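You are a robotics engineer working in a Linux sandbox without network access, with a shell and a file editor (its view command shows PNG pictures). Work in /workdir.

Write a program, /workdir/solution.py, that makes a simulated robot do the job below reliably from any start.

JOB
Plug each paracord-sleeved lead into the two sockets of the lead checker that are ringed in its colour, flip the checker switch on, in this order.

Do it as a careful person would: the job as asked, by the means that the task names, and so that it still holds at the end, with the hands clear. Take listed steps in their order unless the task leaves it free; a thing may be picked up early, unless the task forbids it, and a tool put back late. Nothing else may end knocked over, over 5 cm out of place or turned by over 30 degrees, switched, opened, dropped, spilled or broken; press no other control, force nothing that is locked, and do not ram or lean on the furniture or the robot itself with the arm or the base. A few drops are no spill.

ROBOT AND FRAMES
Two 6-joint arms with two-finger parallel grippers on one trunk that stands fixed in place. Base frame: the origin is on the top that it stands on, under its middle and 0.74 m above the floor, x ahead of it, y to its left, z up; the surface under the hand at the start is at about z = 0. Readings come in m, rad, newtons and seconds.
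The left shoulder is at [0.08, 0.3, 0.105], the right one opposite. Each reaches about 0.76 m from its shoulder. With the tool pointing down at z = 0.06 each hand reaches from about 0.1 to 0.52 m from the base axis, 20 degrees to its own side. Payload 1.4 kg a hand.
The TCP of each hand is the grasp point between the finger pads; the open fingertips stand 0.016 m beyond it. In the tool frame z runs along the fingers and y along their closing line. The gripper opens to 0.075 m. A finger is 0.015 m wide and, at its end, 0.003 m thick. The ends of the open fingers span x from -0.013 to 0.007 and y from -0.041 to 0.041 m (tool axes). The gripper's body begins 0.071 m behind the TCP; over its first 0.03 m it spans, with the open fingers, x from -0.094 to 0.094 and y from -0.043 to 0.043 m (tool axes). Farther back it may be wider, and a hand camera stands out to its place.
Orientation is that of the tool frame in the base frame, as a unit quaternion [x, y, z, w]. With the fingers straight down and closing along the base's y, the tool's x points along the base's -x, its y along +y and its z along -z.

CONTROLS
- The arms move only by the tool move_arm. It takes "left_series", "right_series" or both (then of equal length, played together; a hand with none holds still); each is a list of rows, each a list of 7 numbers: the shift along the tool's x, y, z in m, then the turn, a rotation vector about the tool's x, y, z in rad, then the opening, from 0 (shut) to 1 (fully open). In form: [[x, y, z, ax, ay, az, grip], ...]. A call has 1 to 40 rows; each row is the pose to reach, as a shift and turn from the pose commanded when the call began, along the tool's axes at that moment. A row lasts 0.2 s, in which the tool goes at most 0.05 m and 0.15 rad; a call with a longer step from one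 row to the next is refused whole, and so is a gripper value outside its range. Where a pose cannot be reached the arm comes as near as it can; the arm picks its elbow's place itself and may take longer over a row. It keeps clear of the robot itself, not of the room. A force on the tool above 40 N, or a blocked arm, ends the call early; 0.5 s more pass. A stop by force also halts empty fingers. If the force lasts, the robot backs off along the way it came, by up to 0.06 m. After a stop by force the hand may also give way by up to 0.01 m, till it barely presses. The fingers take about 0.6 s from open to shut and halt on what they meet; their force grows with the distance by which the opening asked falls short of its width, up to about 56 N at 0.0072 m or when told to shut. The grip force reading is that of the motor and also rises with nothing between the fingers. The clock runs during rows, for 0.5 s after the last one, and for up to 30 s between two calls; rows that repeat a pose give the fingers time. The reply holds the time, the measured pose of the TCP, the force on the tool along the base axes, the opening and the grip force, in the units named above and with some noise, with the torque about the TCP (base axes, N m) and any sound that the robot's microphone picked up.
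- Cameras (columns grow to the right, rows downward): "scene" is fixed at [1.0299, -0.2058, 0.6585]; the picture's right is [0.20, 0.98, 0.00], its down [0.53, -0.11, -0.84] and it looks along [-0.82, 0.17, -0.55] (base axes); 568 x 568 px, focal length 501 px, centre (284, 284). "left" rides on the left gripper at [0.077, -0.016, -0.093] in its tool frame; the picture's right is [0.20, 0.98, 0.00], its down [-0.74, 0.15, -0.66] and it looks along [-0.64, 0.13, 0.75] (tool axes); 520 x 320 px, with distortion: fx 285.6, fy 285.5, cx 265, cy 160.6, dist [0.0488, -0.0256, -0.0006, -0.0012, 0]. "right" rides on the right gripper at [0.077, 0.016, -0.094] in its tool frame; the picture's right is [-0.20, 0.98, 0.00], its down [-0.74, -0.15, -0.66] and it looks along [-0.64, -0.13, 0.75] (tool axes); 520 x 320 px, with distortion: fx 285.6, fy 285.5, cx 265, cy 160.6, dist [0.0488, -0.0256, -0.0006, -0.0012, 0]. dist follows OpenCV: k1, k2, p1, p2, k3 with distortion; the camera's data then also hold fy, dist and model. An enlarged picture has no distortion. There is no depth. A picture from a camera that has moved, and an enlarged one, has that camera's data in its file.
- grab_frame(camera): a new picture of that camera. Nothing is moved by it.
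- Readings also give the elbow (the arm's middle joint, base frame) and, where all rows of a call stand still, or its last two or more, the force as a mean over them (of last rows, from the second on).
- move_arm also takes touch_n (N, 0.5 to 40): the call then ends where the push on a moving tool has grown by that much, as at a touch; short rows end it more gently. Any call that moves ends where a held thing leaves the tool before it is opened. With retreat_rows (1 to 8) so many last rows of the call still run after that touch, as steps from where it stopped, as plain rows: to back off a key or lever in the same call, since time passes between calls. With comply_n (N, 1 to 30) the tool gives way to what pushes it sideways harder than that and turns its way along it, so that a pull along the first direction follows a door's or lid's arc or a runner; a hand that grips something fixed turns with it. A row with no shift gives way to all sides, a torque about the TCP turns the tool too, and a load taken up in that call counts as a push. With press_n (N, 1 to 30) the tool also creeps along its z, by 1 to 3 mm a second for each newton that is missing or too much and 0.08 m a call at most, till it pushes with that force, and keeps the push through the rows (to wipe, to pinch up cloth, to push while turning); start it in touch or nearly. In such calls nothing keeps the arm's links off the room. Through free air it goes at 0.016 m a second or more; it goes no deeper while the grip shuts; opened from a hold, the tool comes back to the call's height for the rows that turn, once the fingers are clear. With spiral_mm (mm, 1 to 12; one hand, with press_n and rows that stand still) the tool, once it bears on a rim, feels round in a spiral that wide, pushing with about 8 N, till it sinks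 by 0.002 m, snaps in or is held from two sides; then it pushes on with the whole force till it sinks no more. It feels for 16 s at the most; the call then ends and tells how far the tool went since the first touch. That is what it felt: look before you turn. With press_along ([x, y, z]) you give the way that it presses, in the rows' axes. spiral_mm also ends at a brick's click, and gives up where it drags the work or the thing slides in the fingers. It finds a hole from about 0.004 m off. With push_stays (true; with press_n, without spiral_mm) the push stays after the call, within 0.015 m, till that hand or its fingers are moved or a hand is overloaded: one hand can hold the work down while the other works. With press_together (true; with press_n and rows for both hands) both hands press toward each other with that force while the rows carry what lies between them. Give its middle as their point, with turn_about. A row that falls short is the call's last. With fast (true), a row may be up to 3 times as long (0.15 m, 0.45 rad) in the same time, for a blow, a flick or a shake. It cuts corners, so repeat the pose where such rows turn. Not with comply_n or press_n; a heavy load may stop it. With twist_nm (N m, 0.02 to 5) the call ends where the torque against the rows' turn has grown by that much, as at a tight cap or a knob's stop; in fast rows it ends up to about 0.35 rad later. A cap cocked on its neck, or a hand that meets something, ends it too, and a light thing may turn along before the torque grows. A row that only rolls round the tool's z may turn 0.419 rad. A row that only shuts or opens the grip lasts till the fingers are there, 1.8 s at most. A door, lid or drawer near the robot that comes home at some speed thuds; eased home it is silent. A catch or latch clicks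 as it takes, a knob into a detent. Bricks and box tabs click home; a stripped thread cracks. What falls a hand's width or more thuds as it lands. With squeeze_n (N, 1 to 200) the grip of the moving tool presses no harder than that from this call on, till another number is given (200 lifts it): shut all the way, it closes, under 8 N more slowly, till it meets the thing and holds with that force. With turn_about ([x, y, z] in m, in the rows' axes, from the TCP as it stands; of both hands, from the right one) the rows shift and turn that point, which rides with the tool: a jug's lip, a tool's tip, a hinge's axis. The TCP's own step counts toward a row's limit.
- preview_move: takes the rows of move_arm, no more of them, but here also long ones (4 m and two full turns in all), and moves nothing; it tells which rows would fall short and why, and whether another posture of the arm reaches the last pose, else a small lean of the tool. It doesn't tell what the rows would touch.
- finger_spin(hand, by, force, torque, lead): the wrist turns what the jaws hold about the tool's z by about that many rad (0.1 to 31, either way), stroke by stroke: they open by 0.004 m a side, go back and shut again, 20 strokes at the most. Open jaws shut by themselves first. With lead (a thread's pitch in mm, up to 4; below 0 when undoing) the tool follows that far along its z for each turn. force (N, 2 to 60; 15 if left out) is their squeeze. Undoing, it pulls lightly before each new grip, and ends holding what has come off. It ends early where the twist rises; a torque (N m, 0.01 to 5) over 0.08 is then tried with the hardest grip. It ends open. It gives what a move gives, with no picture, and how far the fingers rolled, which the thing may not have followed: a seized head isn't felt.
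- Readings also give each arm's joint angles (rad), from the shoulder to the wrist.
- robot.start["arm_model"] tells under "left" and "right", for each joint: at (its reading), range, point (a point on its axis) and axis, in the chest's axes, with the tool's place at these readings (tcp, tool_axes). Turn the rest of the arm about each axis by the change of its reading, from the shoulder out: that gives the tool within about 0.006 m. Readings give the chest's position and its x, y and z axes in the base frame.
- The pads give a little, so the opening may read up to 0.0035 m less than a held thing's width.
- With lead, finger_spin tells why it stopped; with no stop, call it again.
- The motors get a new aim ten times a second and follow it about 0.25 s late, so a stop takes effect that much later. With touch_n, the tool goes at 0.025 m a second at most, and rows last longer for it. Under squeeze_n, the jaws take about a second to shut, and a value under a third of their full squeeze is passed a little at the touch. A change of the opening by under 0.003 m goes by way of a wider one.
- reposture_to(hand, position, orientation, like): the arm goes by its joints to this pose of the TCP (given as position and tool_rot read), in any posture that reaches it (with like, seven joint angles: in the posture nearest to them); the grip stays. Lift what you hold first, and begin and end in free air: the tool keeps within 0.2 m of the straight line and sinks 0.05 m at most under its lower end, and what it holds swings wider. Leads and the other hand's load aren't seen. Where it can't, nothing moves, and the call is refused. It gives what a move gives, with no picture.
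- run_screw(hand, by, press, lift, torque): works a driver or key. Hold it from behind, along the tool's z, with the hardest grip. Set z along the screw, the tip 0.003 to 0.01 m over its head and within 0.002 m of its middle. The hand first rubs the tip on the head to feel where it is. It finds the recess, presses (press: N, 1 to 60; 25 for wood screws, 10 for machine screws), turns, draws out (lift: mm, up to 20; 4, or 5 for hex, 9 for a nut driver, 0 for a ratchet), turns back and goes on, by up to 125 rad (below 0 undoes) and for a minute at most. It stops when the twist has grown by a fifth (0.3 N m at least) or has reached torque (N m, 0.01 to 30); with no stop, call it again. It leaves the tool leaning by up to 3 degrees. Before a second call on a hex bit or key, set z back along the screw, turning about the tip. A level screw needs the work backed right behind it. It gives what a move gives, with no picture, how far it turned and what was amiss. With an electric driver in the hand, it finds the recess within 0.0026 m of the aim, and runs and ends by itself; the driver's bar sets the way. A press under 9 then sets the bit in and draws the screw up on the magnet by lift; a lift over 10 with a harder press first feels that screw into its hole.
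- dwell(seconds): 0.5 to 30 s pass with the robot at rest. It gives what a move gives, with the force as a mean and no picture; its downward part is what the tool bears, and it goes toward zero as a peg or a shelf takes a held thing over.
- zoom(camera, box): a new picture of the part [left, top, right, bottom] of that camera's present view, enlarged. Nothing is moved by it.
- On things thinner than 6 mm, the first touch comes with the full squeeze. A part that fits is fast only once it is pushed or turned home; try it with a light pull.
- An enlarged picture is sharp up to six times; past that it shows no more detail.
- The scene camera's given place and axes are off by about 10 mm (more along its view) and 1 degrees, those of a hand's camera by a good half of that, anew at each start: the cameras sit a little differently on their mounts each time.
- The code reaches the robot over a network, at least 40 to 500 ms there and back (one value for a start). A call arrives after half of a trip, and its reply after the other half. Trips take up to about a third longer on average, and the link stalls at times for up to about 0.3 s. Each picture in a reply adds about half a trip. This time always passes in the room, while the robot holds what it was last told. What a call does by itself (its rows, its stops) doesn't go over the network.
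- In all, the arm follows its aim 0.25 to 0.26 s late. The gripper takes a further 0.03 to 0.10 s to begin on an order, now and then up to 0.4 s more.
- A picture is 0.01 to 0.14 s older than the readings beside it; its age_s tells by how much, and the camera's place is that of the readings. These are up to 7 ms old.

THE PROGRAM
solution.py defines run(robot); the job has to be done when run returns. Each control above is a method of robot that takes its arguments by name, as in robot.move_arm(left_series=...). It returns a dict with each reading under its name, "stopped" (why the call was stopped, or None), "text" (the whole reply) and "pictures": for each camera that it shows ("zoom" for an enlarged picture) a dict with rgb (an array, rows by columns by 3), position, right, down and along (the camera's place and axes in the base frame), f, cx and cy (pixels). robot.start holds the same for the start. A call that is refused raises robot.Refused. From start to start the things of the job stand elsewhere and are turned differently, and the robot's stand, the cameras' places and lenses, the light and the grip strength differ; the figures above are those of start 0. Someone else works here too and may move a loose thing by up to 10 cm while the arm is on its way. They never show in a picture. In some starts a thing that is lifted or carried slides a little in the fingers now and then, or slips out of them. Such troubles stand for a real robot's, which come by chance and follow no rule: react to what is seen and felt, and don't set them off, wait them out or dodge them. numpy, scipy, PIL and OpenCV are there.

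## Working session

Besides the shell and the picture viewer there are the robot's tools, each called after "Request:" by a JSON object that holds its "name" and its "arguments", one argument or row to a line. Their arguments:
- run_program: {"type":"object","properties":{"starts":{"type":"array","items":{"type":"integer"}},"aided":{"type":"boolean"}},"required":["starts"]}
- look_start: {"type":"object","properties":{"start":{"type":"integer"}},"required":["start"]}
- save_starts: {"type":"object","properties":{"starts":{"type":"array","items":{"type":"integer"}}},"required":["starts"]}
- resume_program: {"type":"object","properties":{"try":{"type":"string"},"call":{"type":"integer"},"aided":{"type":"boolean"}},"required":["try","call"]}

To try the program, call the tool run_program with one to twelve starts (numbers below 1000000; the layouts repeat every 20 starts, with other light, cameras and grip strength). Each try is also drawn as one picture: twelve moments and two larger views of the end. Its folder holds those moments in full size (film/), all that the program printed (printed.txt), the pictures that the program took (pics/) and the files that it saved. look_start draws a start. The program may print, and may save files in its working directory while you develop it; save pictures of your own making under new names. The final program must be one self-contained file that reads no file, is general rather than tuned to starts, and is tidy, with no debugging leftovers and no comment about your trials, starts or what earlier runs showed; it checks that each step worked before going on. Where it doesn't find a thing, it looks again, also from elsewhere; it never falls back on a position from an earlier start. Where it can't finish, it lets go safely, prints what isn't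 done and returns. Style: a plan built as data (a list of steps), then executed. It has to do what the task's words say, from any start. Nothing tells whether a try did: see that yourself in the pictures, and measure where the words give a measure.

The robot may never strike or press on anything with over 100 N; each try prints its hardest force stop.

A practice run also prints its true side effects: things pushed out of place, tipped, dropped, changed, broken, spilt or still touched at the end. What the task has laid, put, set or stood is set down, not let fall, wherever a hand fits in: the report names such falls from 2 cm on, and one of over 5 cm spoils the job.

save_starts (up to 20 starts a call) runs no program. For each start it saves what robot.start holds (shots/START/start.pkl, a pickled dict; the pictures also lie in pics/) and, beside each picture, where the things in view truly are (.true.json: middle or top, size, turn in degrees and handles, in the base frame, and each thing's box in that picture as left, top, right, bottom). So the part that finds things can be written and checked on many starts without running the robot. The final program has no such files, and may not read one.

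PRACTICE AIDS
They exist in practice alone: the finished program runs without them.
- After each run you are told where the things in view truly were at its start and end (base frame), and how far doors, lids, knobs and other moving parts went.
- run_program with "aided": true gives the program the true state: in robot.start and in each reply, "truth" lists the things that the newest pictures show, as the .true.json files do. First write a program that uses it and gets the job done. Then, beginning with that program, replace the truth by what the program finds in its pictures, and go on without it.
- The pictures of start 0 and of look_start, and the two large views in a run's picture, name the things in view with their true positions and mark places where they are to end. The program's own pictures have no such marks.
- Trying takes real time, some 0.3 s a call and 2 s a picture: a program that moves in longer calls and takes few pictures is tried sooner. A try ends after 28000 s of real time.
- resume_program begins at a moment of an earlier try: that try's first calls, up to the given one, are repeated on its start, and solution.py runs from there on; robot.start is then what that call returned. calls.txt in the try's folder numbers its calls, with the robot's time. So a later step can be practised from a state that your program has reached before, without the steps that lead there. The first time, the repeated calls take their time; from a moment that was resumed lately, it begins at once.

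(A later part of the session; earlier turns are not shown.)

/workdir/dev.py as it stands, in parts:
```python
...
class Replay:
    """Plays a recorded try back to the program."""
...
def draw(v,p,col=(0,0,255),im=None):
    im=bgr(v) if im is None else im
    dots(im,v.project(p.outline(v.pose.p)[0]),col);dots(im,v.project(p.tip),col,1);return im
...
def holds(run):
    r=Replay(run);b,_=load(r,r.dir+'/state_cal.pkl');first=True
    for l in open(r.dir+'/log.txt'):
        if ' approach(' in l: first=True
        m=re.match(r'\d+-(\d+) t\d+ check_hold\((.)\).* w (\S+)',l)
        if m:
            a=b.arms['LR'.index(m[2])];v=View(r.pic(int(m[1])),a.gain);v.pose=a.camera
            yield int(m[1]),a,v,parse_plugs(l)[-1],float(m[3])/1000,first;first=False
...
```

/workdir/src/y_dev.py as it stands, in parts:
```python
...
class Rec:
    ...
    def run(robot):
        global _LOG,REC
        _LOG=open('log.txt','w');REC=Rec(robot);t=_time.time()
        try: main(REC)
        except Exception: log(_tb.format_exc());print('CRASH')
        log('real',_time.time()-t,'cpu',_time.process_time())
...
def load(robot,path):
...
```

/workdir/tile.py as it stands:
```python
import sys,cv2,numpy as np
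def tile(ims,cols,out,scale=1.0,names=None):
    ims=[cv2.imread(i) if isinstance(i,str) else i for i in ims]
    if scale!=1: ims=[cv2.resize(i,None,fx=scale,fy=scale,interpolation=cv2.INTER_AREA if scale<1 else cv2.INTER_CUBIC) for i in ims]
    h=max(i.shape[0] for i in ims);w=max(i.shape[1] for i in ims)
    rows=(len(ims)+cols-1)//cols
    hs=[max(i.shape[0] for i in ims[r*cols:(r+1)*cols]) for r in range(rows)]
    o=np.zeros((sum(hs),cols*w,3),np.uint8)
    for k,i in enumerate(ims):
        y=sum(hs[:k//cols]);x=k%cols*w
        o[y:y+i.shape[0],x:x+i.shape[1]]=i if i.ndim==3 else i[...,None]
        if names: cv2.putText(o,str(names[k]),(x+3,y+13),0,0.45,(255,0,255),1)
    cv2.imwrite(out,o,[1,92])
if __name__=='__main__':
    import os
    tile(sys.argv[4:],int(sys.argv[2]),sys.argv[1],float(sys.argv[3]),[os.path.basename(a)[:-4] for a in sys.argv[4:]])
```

```bash
cd /workdir; f(){ echo "== $1"; awk -F'[- ]' -v a=$2 -v b=$3 '$1>=a && $1<=b' runs/$1/log.txt | grep feel | uniq | sed -E 's/.*-> //; s/ +/ /g' | tr '\n' ' '; echo; }; f 011_start6 473 494; f 011_start6 377 396; f 011_start3 461 481; f 011_start7 388 409; f 011_start8 220 241; f 011_start1 463 484; f 011_start2 288 309; f 011_start7 568 582; python3 - <<'E'
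from dev import *
ims=[]
for run,ns in(('011_start6',(377,473,543,749)),('011_start3',(461,)),('011_start7',(388,)),('011_start8',(220,)),('011_start1',(463,)),('011_start2',(288,))):
    for n,a,v,p,w,first in holds(run):
        if n in ns: im=draw(v,p)[:,130:390].copy();cv2.putText(im,f'{run[-1]}:{n}',(0,15),0,.5,(255,0,255));ims.append(im)
ims.append(0*im)
cv2.imwrite('v/a.jpg',np.vstack([np.hstack(ims[i:i+5]) for i in(0,5)]))
E
```

```text
== 011_start6
(4.5, [-1. 2.8 -1.8]) (5.06, [-0.8 3. -1.4]) (5.12, [-0.8 3.6 -1.9]) (4.29, [-1. 1.8 -1.3]) (4.38, [-1.1 2. -0.8]) (4.4, [-1.5 2.1 -1.4]) (4.8, [-1.1 2.9 -1.1]) (4.46, [-1.2 2. -0.6]) (4.73, [-1.3 1.9 -1. ]) 
== 011_start6
(5, [-1.3 -2.9 -3.7]) (5.25, [-1.4 -2.9 -3.8]) (5.01, [-1.4 -2.5 -3.2]) (5.09, [-1.5 -2.3 -3.2]) (5, [-1.5 -3.5 -3.5]) (5.1, [-1.6 -2.3 -2.7]) (4.84, [-2.4 -0.5 -1.7]) (2.64, [-11.7 -0.6 0.5]) (2.34, [-16.7 -0.4 0.3]) 
== 011_start3
(3.64, [-2.1 1. -1.3]) (4.47, [-1.6 1.4 -2.6]) (4.53, [-1.6 1.3 -2.2]) (3.64, [-2. 1.5 -0.7]) (4.81, [-1.6 1.3 -1.5]) (3.9, [-4.1 -1. -0.3]) (4.66, [-1.6 2.9 -0.7]) (3.78, [-5.2 -1. 0.1]) (4.18, [-8.4 -0.8 -0.4]) 
== 011_start7
(4.59, [-2.4 -4.1 -1.9]) (4.98, [-1.9 -4.3 -2.6]) (4.55, [-2.1 -4.3 -1.2]) (4.91, [-1.8 -4. -2.1]) (4.08, [-2.3 -3.5 -0.9]) (5.31, [-1.9 -3.7 -2.7]) (3.79, [-1.8 -4.3 -1. ]) (4.76, [-1.7 -4.1 -2.2]) (4.26, [-2.2 -3.5 -2. ]) 
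== 011_start8
(4.98, [-2.1 -3.5 -1.8]) (4.87, [-2.2 -3.8 -2.2]) (5.04, [-2. -3.6 -1.6]) (4.71, [-2.2 -3.6 -2.1]) (4.5, [-2.3 -3.6 -1.6]) (4.39, [-2.2 -4.1 -1.7]) (4.71, [-1.9 -3.8 -1.9]) (4.62, [-2.6 -4. -1.5]) (4.58, [-2.1 -3.3 -1.1]) 
== 011_start1
(4.68, [-1.6 2.1 -1.3]) (4.58, [-1.2 2.2 -2.3]) (4.76, [-1.2 1.9 -2.3]) (4.33, [-1.6 2.4 -0.4]) (4.54, [-1.4 2.3 -1.2]) (4.52, [-1.4 2.2 -1.2]) (4.17, [-4. -0.7 -0.4]) (4.45, [-1.6 1.9 -0.7]) (4.48, [-1.4 2. -0.4]) 
== 011_start2
(4.1, [-2.4 3.5 -2.6]) (4.72, [-2.1 4.7 -2.3]) (4.04, [-2.1 4.1 -1.3]) (3.92, [-2.5 3.8 -2.5]) (3.84, [-2.4 3.7 -2.3]) (4.14, [-2.3 3.5 -2.5]) (4.4, [-2.3 3.9 -3.3]) (4.11, [-2.2 4.3 -2.3]) (4.13, [-2.3 4.1 -2.2]) 
== 011_start7
(4.36, [-3.1 4.4 -1.2]) (3.97, [-3.1 4.9 -1. ]) (4.16, [-3.1 4.4 -2.2]) (4.12, [-3.1 4.2 -0.8]) (3.71, [-7.1 0.6 0.4]) (3.89, [-10.1 0.3 0.7]) (3.77, [-10.8 -0. 0.5]) 
```

View /workdir/v/a.jpg

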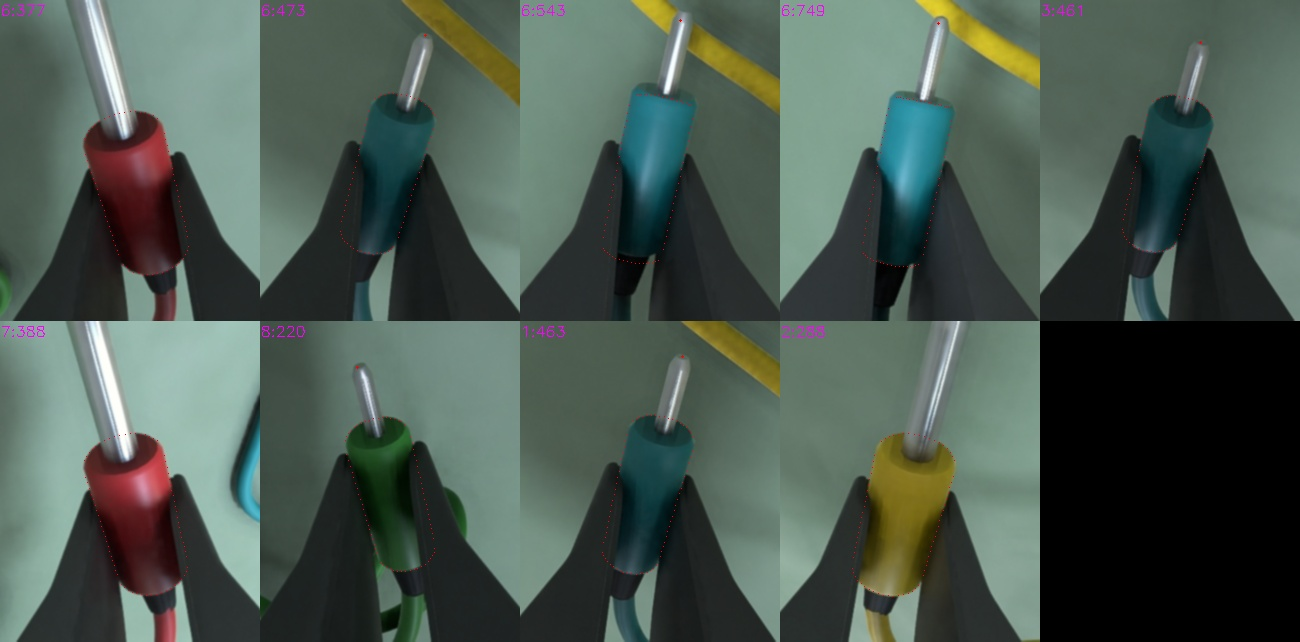

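```bash
cd /workdir; python3 lg.py 011_start2 355 560 | cut -c1-700; python3 lg.py 011_start5 112 135 | cut -c1-600; python3 - <<'E'
from dev import *
r=Replay('011_start2');b,_=load(r,r.dir+'/state_cal.pkl')
ns=[n for n in r.files if r.calls[n-1][1]['camera']=='scene' and n>200];print(ns)
E
```

```text
011_start2: x1 |366 survey() occ [] seated 6 knob 22.3
366 t542  (L, <teal c[191 158.1 6] y92.3 u-0.5 s0.89>, (0, 0, 0, 0.008), 1) |368 see ([191.3 159.2 6] y92.6 u0.0 s0.87>) |370 see ([191.2 160 6] y92.5 u0.0 s0.89>) g (0, 0, 0, 0.002)) |374 h [3.2 0.1 13] y0.1 u-2.0 s0.88> w 10.9 |385 h [3.1 0.1 13.1] y0.1 u-2.6 s0.68> w 10.9 x1 |406 survey() occ [] seated 7 knob 22.3
406 t591  None !406 choose_drag: neither a teal plug nor its cord lies where a hand can take it; |410 survey() occ [] seated 7 knob 22.3
410 t591  None |410 choose_drag(teal, (<teal c[2.5 -127.8 6] y109.1 u-0.1 s0.61>)) -> (R, <teal c[118.2 -84 6] y172.5 u0.0 s0.62>, [26 -147.7 0]) |422 drag(R, <teal c[118.2 -84 6] y172.5 u0.0 s0.62>, [26 -147.7 0]) -> None { [423] {'stopped': 'stopped in row 11 (right hand): the force on the tool passed its limit at 62 N (the readings are from after the stop); the command} !423 survey: right arm stopped early (stopped in row 11 (right hand): forc; |425 anchor(R) -> None
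425 t617  None |425 choose_drag(teal, (<teal c[2.5 -127.8 6] y109.1 u-0.1 s0.61>)) -> (R, <teal c[118.2 -84 6] y172.5 u0.0 s0.62>, [26 -147.7 0]) !427 drag: teal cord is not to be seen where it was; |432 survey() occ [] seated 7 knob 22.3
432 t625  (R, <teal c[230 -149.4 6] y37.9 u2.2 s0.97>, (3.14, 0, -0.279, 0.002), 9) |434 see ([230.5 -148.9 6] y39.9 u0.0 s0.66>) !437 spot_plug: teal plug is not to be seen where it was; |442 survey() occ [] seated 7 knob 22.3
442 t635  (R, <teal c[230 -149.4 6] y38.0 u2.1 s0.97>, (3.14, 0, -0.279, 0.002), 9) |444 see ([230.3 -149.1 6] y39.8 u0.0 s0.63>) !447 spot_plug: teal plug is not to be seen where it was; |452 survey() occ [] seated 7 knob 22.3
452 t646  None |452 choose_drag(teal, (<teal c[230 -149.4 6] y38.0 u2.2 s0.97>)) -> (R, <teal c[152.6 -209.2 6] y-142.5 u-0.0 s1.00>, [-75 -129.9 -0]) |464 drag(R, <teal c[152.6 -209.2 6] y-142.5 u-0.0 s1.00>, [-75 -129.9 -0]) -> None |469 survey() occ [] seated 7 knob 22.3
469 t668  (R, <teal c[104.5 -346.2 6] y-41.3 u-0.9 s0.94>, (3.14, 0, 0, 0.002), 9) |471 see ([105.4 -346.3 6] y-41.1 u-0.0 s0.76>) |473 see ([109.4 -349.8 7.7] y-40.7 u0.5 s0.36>) |475 see ([105.5 -347.4 6] y-40.9 u-0.0 s0.78>) |477 see ([105.9 -347.1 6] y-40.8 u-0.0 s0.61>) g (3.14, 0, 0, 0.002)) |481 h [-2.6 -0.4 12.1] y180.0 u0.8 s0.32> w 10.7 !481 deliver: teal plug needs another grip; |499 put_down(R) -> None |504 survey() occ [] seated 7 knob 22.3
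504 t709  (R, <teal c[157.1 -207.2 6] y77.6 u-3.1 s0.99>, (0, -0.0698, 0.14, 0.002), 9) |506 see ([157.6 -206.7 6] y71.8 u0.0 s0.91>) |508 see ([157.1 -207.1 7.6] y71.3 u-2.4 s0.57>) g (3.14, 0, 0, 0.002)) |512 h [-1.8 0.1 12.1] y-180.0 u2.7 s0.47> w 10.6 !512 deliver: teal plug needs another grip; |522 put_down(R) -> None |527 survey() occ [] seated 7 knob 22.3
527 t746  (R, <teal c[148.1 -168.6 6] y85.3 u2.5 s0.95>, (0, 0, 0, 0.008), 9) |529 see ([149.3 -170 5.8] y94.2 u-3.8 s0.92>) |531 see ([149.4 -169.6 6.3] y94.2 u-3.7 s0.92>) g (0, 0, -0.0698, 0.002)) |535 h [1.3 -0.3 12.8] y0.0 u-0.6 s0.83> w 10.5 |546 h [1.3 -0.3 12.7] y0.0 u-0.5 s0.71> w 10.5
011_start5: |115 survey() occ [] seated 1 knob 23.0
115 t227  (R, <purple c[31.7 -125.4 7.4] y-119.8 u2.6 s0.95>, (0, 0.0698, -0.14, 0.002), 5) |117 see ([33.8 -125.8 7.5] y-126.2 u0.0 s0.75>) !120 spot_plug: purple plug is not to be seen where it was; |125 survey() occ [] seated 1 knob 23.0
125 t238  (L, <purple c[31.7 -125.4 7.4] y-119.9 u2.6 s0.95>, (0, 0.209, 0, 0.002), 5) |127 see ([32.6 -125.3 7.5] y-125.7 u0.0 s0.82>) |129 see ([32.4 -124.7 7.5] y-125.9 u0.0 s0.89>) g (0, 0.0698, -0.0698, 0.002)) |133 h [1.5 0.1 14] y0.0 u-4.1 s0.75> w 13.4
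[222, 223, 224, 225, 264, 265, 266, 267, 320, 321, 322, 323, 363, 364, 365, 366, 403, 404, 405, 406, 407, 408, 409, 410, 429, 430, 431, 432, 439, 440, 441, 442, 449, 450, 451, 452, 466, 467, 468, 469, 501, 502, 503, 504, 524, 525, 526, 527, 587, 588, 589, 590, 656, 657, 658, 659]
```

```bash
cd /workdir && wc -l src/*.py && cat src/a_base.py src/c_arm.py
```

```text
  189 src/a_base.py
  464 src/b_vision.py
  378 src/c_arm.py
  264 src/d_job.py
  438 src/e_handle.py
   46 src/f_plan.py
   87 src/y_dev.py
    6 src/z_exp1.py
   37 src/z_exp2.py
   38 src/z_exp3.py
   11 src/z_exp4.py
 1958 total
"""Plugs five leads into the lead checker and switches the checker on."""
import collections
import contextlib
import functools
import itertools
import math
import re

import cv2
import numpy as np
from scipy import ndimage
from scipy.optimize import least_squares
from scipy.spatial.transform import Rotation

SIDES = ("left", "right")
EX, EY, EZ = np.eye(3)
TOOL_DOWN = np.diag([-1.0, 1.0, -1.0])


# ---------------------------------------------------------------- geometry
# These functions take one vector, angle or pose, or a stack of them.

def length(v):
    return np.linalg.norm(v, axis=-1)


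def unit(v):
    v = np.asarray(v, float)
    return v / length(v)[..., None]


def scaled(amounts, vector):
    return np.asarray(amounts, float)[..., None] * vector


def rot(vector):
    return Rotation.from_rotvec(vector).as_matrix()


def rotvec(matrix):
    return Rotation.from_matrix(matrix).as_rotvec()


def rotated(matrix, vector):
    return (matrix @ np.asarray(vector, float)[..., None])[..., 0]


def wrap(angle):
    return (angle + math.pi) % (2 * math.pi) - math.pi


def heading(angle):
    return scaled(np.cos(angle), EX) + scaled(np.sin(angle), EY)


def bearing(vector):
    return np.arctan2(vector[..., 1], vector[..., 0])


def grid(*axes):
    """Every combination of the values, as one flat array for each axis."""
    return [axis.ravel() for axis in np.meshgrid(*axes, indexing="ij")]


def segment_gaps(points, start, end):
    way = end - start
    share = np.sum((points - start) * way, axis=-1) / (np.sum(way * way, axis=-1) + 1e-12)
    return length(points - start - scaled(np.clip(share, 0, 1), way))


def box_gaps(points, low, high):
    return length(points - np.clip(points, low, high))


def attitude(yaw=0.0, roll=0.0, pitch=0.0):
    """Fingers down with the camera toward -x, then pitched, rolled and yawed."""
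    return rot(scaled(yaw, EZ)) @ rot(scaled(roll, EX)) @ rot(scaled(pitch, EY)) @ TOOL_DOWN


class Pose:
    """A rigid placement: rotation matrix R and position p."""

    def __init__(self, R, p):
        self.R, self.p = np.asarray(R, float), np.asarray(p, float)
        if self.R.ndim != self.p.ndim + 1:
            stack = self.R.shape[:-2] or self.p.shape[:-1]
            self.R, self.p = self.R + np.zeros(stack + (3, 3)), self.p + np.zeros(stack + (3,))

    def __getitem__(self, index):
        return Pose(self.R[index], self.p[index])

    def __matmul__(self, other):
        return Pose(self.R @ other.R, rotated(self.R, other.p) + self.p)

    def __call__(self, points):
        turned = np.asarray(points, float) @ self.R.swapaxes(-1, -2)
        return turned + (self.p[..., None, :] if np.ndim(points) > 1 else self.p)

    def inverse(self):
        back = self.R.swapaxes(-1, -2)
        return Pose(back, -rotated(back, self.p))

    def shifted(self, by):
        return Pose(self.R, self.p + by)

    def turned(self, vector, about):
        turn = rot(vector)
        return Pose(turn @ self.R, about + rotated(turn, self.p - about))

    def nudged(self, six):
        """This pose shifted and turned a little along its own axes."""
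        return self @ Pose(rot(six[3:]), six[:3])


class Kinematics:
    """One arm. Angles: base yaw, three pitches, side tilt, roll."""

    def __init__(self, model, chest):
        used = [i for i, axis in enumerate(model["axis"]) if np.any(axis)]
        self.used = used
        self.zero = np.array([0, 0, 1, 1, 1, 0]) * math.pi / 2
        place, points, axes = Pose(np.eye(3), chest), [], []
        for i, zero in zip(used, self.zero):
            point, axis = np.array(model["point"][i]), unit(model["axis"][i])
            points.append(place(point))
            axes.append(place.R @ axis)
            turn = rot(axis * (zero - model["at"][i]))
            place = place @ Pose(turn, point - turn @ point)
        self.points, self.tcp = np.array(points), place(model["tcp"])
        self.axes = np.array([EZ, EY, EY, EY, EX, EZ])
        self.signs = np.sign(np.sum(self.axes * axes, axis=1))
        ends = (np.array(model["range"])[used] - self.zero[:, None]) * self.signs[:, None]
        self.low, self.high = ends.min(axis=1), ends.max(axis=1)
        self.base = self.points[0] * [1, 1, 0]
        self.wrist = np.array([*self.points[5, :2], self.points[4, 2]])

    def angles(self, reading):
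        return (np.array(reading)[self.used] - self.zero) * self.signs

    def links(self, q):
        out = []
        for point, axis, angle in zip(self.points, self.axes, np.transpose(q)):
            turn = rot(scaled(angle, axis))
            joint = Pose(turn, point - turn @ point)
            out.append(out[-1] @ joint if out else joint)
        return out

    def forward(self, q):
        return self.links(q)[-1] @ Pose(TOOL_DOWN, self.tcp)

    def solve(self, pose):
        """Joint angles for a tool pose; beyond the arm's length, those of the stretched arm."""
        hand = pose.R @ TOOL_DOWN
        wrist = pose.p + hand @ (self.wrist - self.tcp) - self.base
        yaw = bearing(wrist)
        local = rot(scaled(-yaw, EZ)) @ hand
        tilt = -np.arcsin(np.clip(local[..., 1, 2], -1, 1))
        pitch = np.arctan2(local[..., 0, 2], local[..., 2, 2])
        roll = np.arctan2(local[..., 1, 0], local[..., 1, 1])
        shoulder, elbow, knuckle = self.points[1:4] - self.base
        drop = knuckle[2] - self.wrist[2]
        out = length(wrist[..., :2]) + drop * np.sin(pitch) - shoulder[0]
        up = wrist[..., 2] + drop * np.cos(pitch) - shoulder[2]
        upper, fore = length(elbow - shoulder), length(knuckle - elbow)
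        cosine = np.clip((out ** 2 + up ** 2 - upper ** 2 - fore ** 2) / (2 * upper * fore), -1, 1)
        bend = np.arccos(cosine)
        first = np.arctan2(out, up) - np.arctan2(fore * np.sin(bend), upper + fore * cosine)
        second = bend - math.atan2(*(knuckle - elbow)[::2])
        return np.stack([yaw, first, second, pitch - first - second, tilt, roll], axis=-1)

    def jacobian(self, q):
        links = self.links(q)
        axes = np.array([link.R @ axis for link, axis in zip(links, self.axes)])
        levers = links[-1](self.tcp) - [link(point) for link, point in zip(links, self.points)]
        return np.hstack([np.cross(axes, levers), axes]).T

    def margin(self, q):
        """How far, in rad, the nearest joint is from its end, or the elbow from nearly stretched."""
        return np.minimum(np.minimum(q - self.low, self.high - q).min(axis=-1), q[..., 2] + 1.1)

    def weight_torques(self, q):
        """Rough torques of the arm's own weight about its joints."""
        links, p = self.links(q), self.points
        middles = [p[0], (p[1] + p[2]) / 2, (p[2] + p[3]) / 2, p[4], p[5], p[5] - [0.01, 0, 0.05]]
        middles = np.array([link(middle) for link, middle in zip(links, middles)])
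        weights = np.array([0, 13.7, 9.8, 4.4, 3.9, 6.9])
        levers = [np.tensordot(weights[j:], middles[j:] - links[j](p[j]), 1) for j in range(6)]
        return np.stack([np.sum(np.cross(EZ, lever) * (link.R @ axis), axis=-1)
                         for lever, link, axis in zip(levers, links, self.axes)], axis=-1)


# ---------------------------------------------------------------- an arm

FULL_OPENING = 0.075
FINGER_END = 0.016
FINGER_HALF = 0.007
FINGER_CORNER = np.array([0.0065, 0.0012, 0.0158])      # y counts from the pad outward
SNAG_FORCE = 9
STIFFNESS = np.array([300, 300, 300, 13, 12, 12])       # of the joints, N m per rad

# How an arm departs from its readings: usual value and spread of each term.
ERROR_TERMS = np.array(
    [(0, .03), (0, .03), (0, .003), (0, .006), (-.02, .007), (0, .03)]              # its stand
    + [(0, 1e-6), (.01, .012), (0, .008), (0, .04), (0, .035), (0, .035)]           # joint zeros
    + [(0, .005)] * 3 + [(0, .005)] * 3                                             # camera mount
    + [(.0006, .0004), (.0006, .0004), (.009, .004), (.008, .006)]                  # give per N m
    + [(.0018, .0005), (.002, .003)]                                                # play
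    + [(0, .002), (0, .002)])                                                       # wrist offset


class Setback(Exception):
    """A step did not work out this time."""


def hand_balls(opening):
    """The hand as balls (x, y, z, radius) in the tool frame: two wedge fingers, body and camera."""
    balls = []
    for rise in (0.0017, 0.006, 0.011, 0.018, 0.026, 0.036, 0.048, 0.062):
        radius = 0.0015 + 0.118 * rise
        front, rear = FINGER_HALF - radius, -FINGER_HALF - 1.2 * rise + 1.5 * radius
        for x in np.linspace(front, rear, 2 + int((front - rear) / (0.004 + 2 * radius))):
            balls += [(x, way * (opening / 2 + radius), FINGER_END - rise, radius) for way in (-1, 1)]
    balls += [(x, y, -0.08, 0.02) for x in (-0.012, -0.043, -0.076) for y in (-0.028, 0, 0.028)]
    return np.array(balls + [(-0.044, 0, -0.12, 0.04), (0.04, 0, -0.11, 0.018)])


class Arm:
    """Moves one arm in the world frame, and learns from its camera where it truly is."""

    def __init__(self, robot, side):
        start = robot.start
        self.robot, self.side = robot, side
        self.kin = Kinematics(start["arm_model"][side], start["chest position"])
        self.lens = Lens.of(start["pictures"][side])
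        self.gain = white_balance(start["pictures"][side])
        self.origin = Pose(np.eye(3), np.zeros(3))
        self.errors = np.zeros(len(ERROR_TERMS))
        self.sightings, self.corners = [], None
        self.q = self.kin.angles(start[f"{side}_joint angles"])
        self.play = np.zeros(6)
        self.read(start)
        self.mount = self.reading.inverse() @ self.lens.pose
        self.aim, self.adrift, self.opening = self.q, False, self.width
        self.held, self.sounds = None, set()

    # -- where it is

    def read(self, reply):
        self.joints = list(reply[f"{self.side}_joint angles"])
        q = self.kin.angles(self.joints)
        self.reading = Pose(self.kin.forward(q).R, reply[f"{self.side}_position"])
        finer = self.kin.solve(self.reading)
        q = finer if np.abs(finer - q).max() < 0.02 else q
        self.play = np.clip(self.play + (q - self.q) / 0.002, -1, 1)
        self.q = q
        self.width = reply[f"{self.side}_gripper_width"]
        self.force = self.origin.R @ reply.get(f"{self.side}_mean force", reply[f"{self.side}_ft_force"])

    def stand(self, errors):
        turn, base = rot(errors[3:6]), self.kin.points[0]
        return self.origin @ Pose(turn, errors[:3] + base - turn @ base)

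    @staticmethod
    def bend(errors, torques, play):
        """True joint angles less the readings."""
        bend = errors[6:12] + torques * [0, *errors[18:22], 0] - play * np.array([errors[22], 4e-4, 2e-4, 2e-4, 4e-4, 4e-4])
        bend[..., 4] += errors[23] * np.tanh(torques[..., 4] / 0.05)
        return bend

    @staticmethod
    def skew(errors, q):
        return errors[24] * heading(q[..., 0]) + errors[25] * heading(q[..., 0] + math.pi / 2)

    def tool_at(self, errors, q, torques, play):
        true = self.kin.forward(q + self.bend(errors, torques, play))
        return self.stand(errors) @ true.shifted(self.skew(errors, q))

    def pose_of(self, q, play=0):
        return self.tool_at(self.errors, q, self.kin.weight_torques(q), play)

    @property
    def pose(self):
        return self.pose_of(self.q, self.play)

    @property
    def camera(self):
        """The camera's pose in the tool frame."""
        return self.mount.nudged(self.errors[12:18])

    @property
    def base(self):
        return self.stand(self.errors)(self.kin.base)

    def angles_for(self, pose, rounds=2):
        """The joint readings at which the tool truly has this pose."""
        pose = self.stand(self.errors).inverse() @ pose
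        q = self.kin.solve(pose) - self.errors[6:12]
        for _ in range(rounds):
            true = self.kin.solve(pose.shifted(-self.skew(self.errors, q)))
            q = true - self.bend(self.errors, self.kin.weight_torques(q), 0)
        return q

    def balls(self, q, opening):
        """Middles and radii of balls that make up the hand, wrist and forearm in this posture."""
        hand = np.vstack([hand_balls(opening), [*(1.08 * self.camera.p), 0.02]])
        stand, p = self.stand(self.errors), self.kin.points
        links = self.kin.links(q + self.errors[6:12])
        forearm = (stand @ links[2])(p[3] - scaled(np.linspace(0, 0.22, 5), EX))
        wrist = (stand @ links[3])([p[4] + 0.03 * EX, self.kin.wrist])
        middles = np.concatenate([self.pose_of(q)(hand[:, :3]), forearm, wrist], axis=-2)
        return middles, np.concatenate([hand[:, 3], np.full(7, 0.045)])

    def ease(self, q):
        """How far a posture is from the joints' ends (rad) and the hand from its own arm (in 0.1 m)."""
        links = self.kin.links(q)
        tool = links[-1] @ Pose(TOOL_DOWN, self.kin.tcp)
        parts = np.array([tool(1.1 * self.mount.p), tool(-0.06 * EZ), tool.p])
        shoulder, elbow = links[1](self.kin.points[1]), links[1](self.kin.points[2])
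        room = np.minimum(segment_gaps(parts, self.kin.base, shoulder) - 0.065, segment_gaps(parts, shoulder, elbow) - 0.055)
        return np.minimum(self.kin.margin(q), 10 * room.min(axis=0))

    def leaned(self, pose, spare=0.04):
        """The pose with the fingers leaning outward by as much as is needed to reach it."""
        hinge = unit(np.cross(pose.p - self.base, EZ))
        for _ in range(14):
            q = self.angles_for(pose, rounds=1)
            lack = np.maximum(q[..., 3] - self.kin.high[3], -1.1 - q[..., 2]) + spare
            if lack.max() < 0.003:
                break
            pose = pose.turned(scaled(np.clip(0.45 * lack, 0, 0.12), hinge), pose.p)
        return pose

    # -- what it sees

    def look(self, point=None, radius=None):
        """A picture from the hand, enlarged to this radius round a point if one is given."""
        return photograph(self.robot, self.side, self.lens.at(self.pose @ self.camera), self.gain, point, radius)

    def look_at_fingers(self, point, radius):
        """A picture whose camera is placed in the tool frame."""
        return photograph(self.robot, self.side, self.lens.at(self.camera), self.gain, point, radius)

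    def viewpoints(self, eyes, targets, random):
        """Postures with the camera at some of the eyes and the target in the free part of its picture."""
        above, between = random.uniform([[-0.55, -0.38, 1], [-0.1, -0.3, 1]], [[0.55, -0.28, 1], [0.1, 0.2, 1]],
                                        (len(eyes), 2, 3)).swapaxes(0, 1)
        rays = unit(np.where(random.random((len(eyes), 1)) < 0.5, above, between))
        sights = unit(targets - eyes)
        hinges = np.cross(rays, sights)
        swing = rot(scaled(np.arctan2(length(hinges), np.sum(rays * sights, axis=1)), unit(hinges)))
        spin = rot(scaled(random.uniform(0, 2 * math.pi, len(eyes)), sights))
        poses = Pose(spin @ swing, eyes) @ self.camera.inverse()
        q = self.angles_for(poses, rounds=0)
        q = q[self.kin.margin(q) > 0.06]
        return q[self.ease(q) > 0.06] if len(q) else q

    def remember(self, view, marks, noise):
        """Keeps what marks (good to noise pixels each) tell about the camera's present pose."""
        errors = marks.errors(view)
        slopes = np.array([marks.errors(view.at(view.pose.nudged(step))) - errors for step in 1e-6 * np.eye(6)])
        basis, slopes = np.linalg.qr(np.vstack([slopes.T / 1e-6 / noise, np.zeros((6, 6))]))
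        wobble = slopes * np.repeat([0.0003, 0.0008], 3)
        whiten = np.linalg.inv(np.linalg.cholesky(np.eye(6) + wobble @ wobble.T))
        back = view.pose.inverse()
        self.sightings.append((self.q, self.play, back.R, back.p, whiten @ slopes, whiten @ basis[:-6].T @ errors / noise))

    def calibrate(self):
        """Fits the error terms to all sightings so far."""
        usual, spread = ERROR_TERMS.T
        q, play, turns, places, slopes, offsets = map(np.array, zip(*self.sightings))
        torques = self.kin.weight_torques(q)

        def cost(x, limit):
            errors = usual + x * spread
            camera = self.mount.nudged(errors[12:18])
            off = Pose(turns, places) @ self.tool_at(errors, q, torques, play) @ camera
            misfit = rotated(slopes, np.hstack([off.p, rotvec(off.R)])) + offsets
            parts = [x, limit * soften(misfit.ravel() / limit)]
            if self.corners is not None:
                lens, points, pixels = self.corners
                parts.append((lens.at(camera).project(points) - pixels).ravel() / 0.7)
            return np.concatenate(parts)

        def gradient(x, limit):
            return (np.array([cost(x + step, limit) for step in 0.02 * np.eye(len(x))]) - cost(x, limit)).T / 0.02

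        x = (self.errors - usual) / spread
        for limit in (100, 2.5) if len(self.sightings) < 6 else (2.5,):
            x = least_squares(cost, x, gradient, args=(limit,), ftol=1e-3, max_nfev=12).x
        self.errors = usual + x * spread

    # -- how it moves

    @property
    def grip(self):
        return float(np.clip(self.opening / FULL_OPENING, 0, 1))

    def command(self, rows):
        try:
            reply = self.robot.move_arm(**{f"{self.side}_series": [[*row, self.grip] for row in rows]})
        except self.robot.Refused as refusal:
            raise Setback(f"a move was refused ({refusal})") from refusal
        self.read(reply)
        self.sounds.update(re.findall("[a-z]+", str(reply.get("heard", ""))))
        trouble = reply["stopped"] or next((key for key in reply if "out of reach" in key), None)
        if trouble:
            self.aim, self.adrift = self.q, True
            raise Setback(f"the {self.side} arm stopped early ({trouble})")

    def send(self, angles):
        """Goes through these joint readings, a row each."""
        for first in range(0, len(angles), 40):
            part = angles[first:first + 40]
            steps = self.kin.forward(self.aim).inverse() @ self.kin.forward(part)
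            self.command(np.hstack([steps.p, rotvec(steps.R)]).tolist())
            self.aim = part[-1]

    def anchor(self):
        """Commands the present aim outright: rows count from the commanded pose, which a stop leaves unsure."""
        pose = self.kin.forward(self.aim)
        with contextlib.suppress(self.robot.Refused):
            self.read(self.robot.reposture_to(hand=self.side, position=pose.p.tolist(), like=self.joints,
                                              orientation=Rotation.from_matrix(pose.R).as_quat().tolist()))
            self.adrift = False

    def set_opening(self, opening):
        self.opening = opening
        self.command([[0] * 6] * 4)

    def check_grip(self):
        held = self.held
        if self.width < 2 * held.radius - 0.004:
            self.held = None
            raise Setback(f"the {held.colour} plug is not between the fingers")

    def holds_cleanly(self):
        """Whether the fingers are on the held plug's barrel and on nothing else."""
        return self.width < 2 * self.held.radius + 0.0002 and self.held.score > 0.3

    def track(self, goals, start=None):
        """Joint readings along straight lines through the goals, leaning where the wrist must."""
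        angles = [(self.q if start is None else start)[None]]
        for goal in goals:
            first, last = angles[-1][-1], self.angles_for(goal)
            if self.kin.margin(last) < 0:
                raise Setback("a pose is out of reach")
            here = self.pose_of(first)
            count = int(max(length(goal.p - here.p) / 0.01, np.abs(last - first).max() / 0.08)) + 2
            shares = np.arange(1, count) / count
            if np.abs(last - first).max() > 0.5:
                turns = self.pose_of(first + scaled(shares, last - first)).R
            else:
                turns = rot(scaled(shares, rotvec(goal.R @ here.R.T))) @ here.R
            between = self.leaned(Pose(turns, here.p + scaled(shares, goal.p - here.p)), spare=0.005)
            angles += [np.clip(self.angles_for(between), self.kin.low, self.kin.high), last[None]]
        return np.concatenate(angles)

    def paced(self, angles, stride):
        """Resamples a joint path into rows of at most stride metres, easing in and out."""
        angles = np.vstack([self.aim, angles])
        poses = self.kin.forward(angles)
        steps = poses[:-1].inverse() @ poses[1:]
        efforts = np.max([length(steps.p) / stride, length(rotvec(steps.R)) / 0.12,
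                          np.abs(np.diff(angles, axis=0)).max(axis=1) / 0.16], axis=0)
        marks = np.concatenate([[0], np.cumsum(efforts + 1e-6)])
        rows = np.cumsum([0.5] + [1] * int(marks[-1]) + [0.5])
        return np.array([np.interp(rows / rows[-1] * marks[-1], marks, joint) for joint in angles.T]).T

    def follow(self, angles, stride):
        rows = self.paced(angles, stride)
        self.send(np.vstack([rows, rows[-1]]))

    def glide(self, *goals, stride=0.03):
        self.follow(self.track(goals), stride)

    def haul(self, *goals):
        """Moves in short stages, and goes back a little where the load snags."""
        rows = np.vstack([self.aim, self.paced(self.track(goals), 0.02)])
        for done in range(1, len(rows), 2):
            self.send(rows[done:done + 2])
            if self.held is not None:
                self.check_grip()
            if length(self.force) > SNAG_FORCE:
                self.send(rows[max(done - 3, 0):done + 1][::-1])
                raise Setback(f"the {self.side} hand's load snagged")

    # -- how it pushes

    def strains(self, q, force):
        """How far the motors, and the links beyond them, give when the tool exerts a force."""
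        torques = force @ self.stand(self.errors).R @ self.kin.jacobian(q + self.errors[6:12])[:3]
        return torques / STIFFNESS, torques * [0, *self.errors[18:22], 0]

    def braced(self, pose, force):
        """The aim with which the tool has this pose while it exerts this force."""
        q = self.angles_for(pose)
        return q + sum(self.strains(q, force))

    def press(self, pose, force, through=()):
        """Aims so that the tool keeps the pose against this force, slowly by way of other poses if given."""
        aim = np.clip(self.braced(pose, force), self.kin.low + 0.003, self.kin.high - 0.003)
        if through:
            self.follow(np.vstack([self.track(through), aim]), 0.004)
        else:
            self.follow(aim[None], 0.012)

    def pressing(self, way):
        """The force that the tool exerts this way, judged by how far the joints trail, and its pose under it."""
        motors, links = self.strains(self.q, way)
        force = (self.aim - self.q) @ motors / (motors @ motors)
        return force, self.pose_of(self.q - force * links, self.play)


def photograph(robot, camera, lens, gain, point=None, radius=None):
    """An undistorted picture from a camera at lens, of all that it sees or of a point's surroundings."""
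    half, middle = lens.size / 2, lens.size / 2
    if point is not None:
        share = radius * lens.f / max(lens.depth(point), 0.02) / half.min()
        half = half * np.clip(share, 1 / 6, 1)
        middle = np.clip(lens.project(point) + 0.5, half, lens.size - half)
    box = [int(round(edge)) for edge in (*(middle - half), *(middle + half))]
    view = View(robot.zoom(camera=camera, box=box)["pictures"]["zoom"], gain)
    view.pose = lens.pose
    return view


def finger_corners(width):
    return np.array([FINGER_CORNER * [1, way, 1] + way * width / 2 * EY for way in (-1, 1)])


def find_finger_corners(views, lens, points):
    """The fingers' front corners in pictures that differ only in their background."""
    light = np.percentile([view.value / np.percentile(view.value, 70) for view in views], 70, axis=0)
    light = cv2.resize(light, None, fx=3, fy=3, interpolation=cv2.INTER_CUBIC)
    dark = cv2.morphologyEx((light < 0.62).astype(np.uint8), cv2.MORPH_OPEN, np.ones((5, 5)))
    _, labels, stats, _ = cv2.connectedComponentsWithStats(dark)
    large = stats[:, cv2.CC_STAT_AREA] > 0.005 * dark.size
    pixels = (np.argwhere(large[labels] & (dark > 0))[:, ::-1] - 1) / 3
    corners = []
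    for point in points:
        expected = lens.project(point)
        way = unit(expected - lens.project(point - [0.005, 0, 0.01]))
        near = pixels[length(pixels - expected) < 0.025 * lens.f / lens.depth(point)]
        if len(near) < 50:
            return None
        ahead = near @ way
        corners.append(near[ahead > ahead.max() - 2].mean(axis=0) + way)
    shifts = np.array(corners) - lens.project(points)
    return np.array(corners) if length(shifts[0] - shifts[1]) < 0.16 * length(corners[0] - corners[1]) else None


def plug_in_hand(view, guess, width):
    """Where a plug sits between the fingers, which hide a part of it; it may have slid since the guess."""
    def shown(points):
        sights = view.pose.p - points
        behind = FINGER_HALF + 0.001 - points[:, 0]
        leaving = points[:, 1] + sights[:, 1] * behind / sights[:, 0]
        return (behind < 0) | (np.maximum(np.abs(points[:, 1]), np.abs(leaving)) < width / 2 - 0.0005)

    def fit(shift, doubt):
        return fit_plug(view, guess.nudged(np.array([shift, 0, 0, 0, 0])), doubt, shown=shown)

    stayed = fit(0, [0.002, 0.0005, 0.0003, 0.003, 0.02])
    if stayed.score > 0.55:
        return stayed
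    slid = max((fit(shift, [0.003, 0.0005, 0.001, 0.003, 0.1]) for shift in (-0.007, 0, 0.007)), key=lambda plug: plug.score)
    return slid if slid.score > stayed.score + 0.15 else stayed
```

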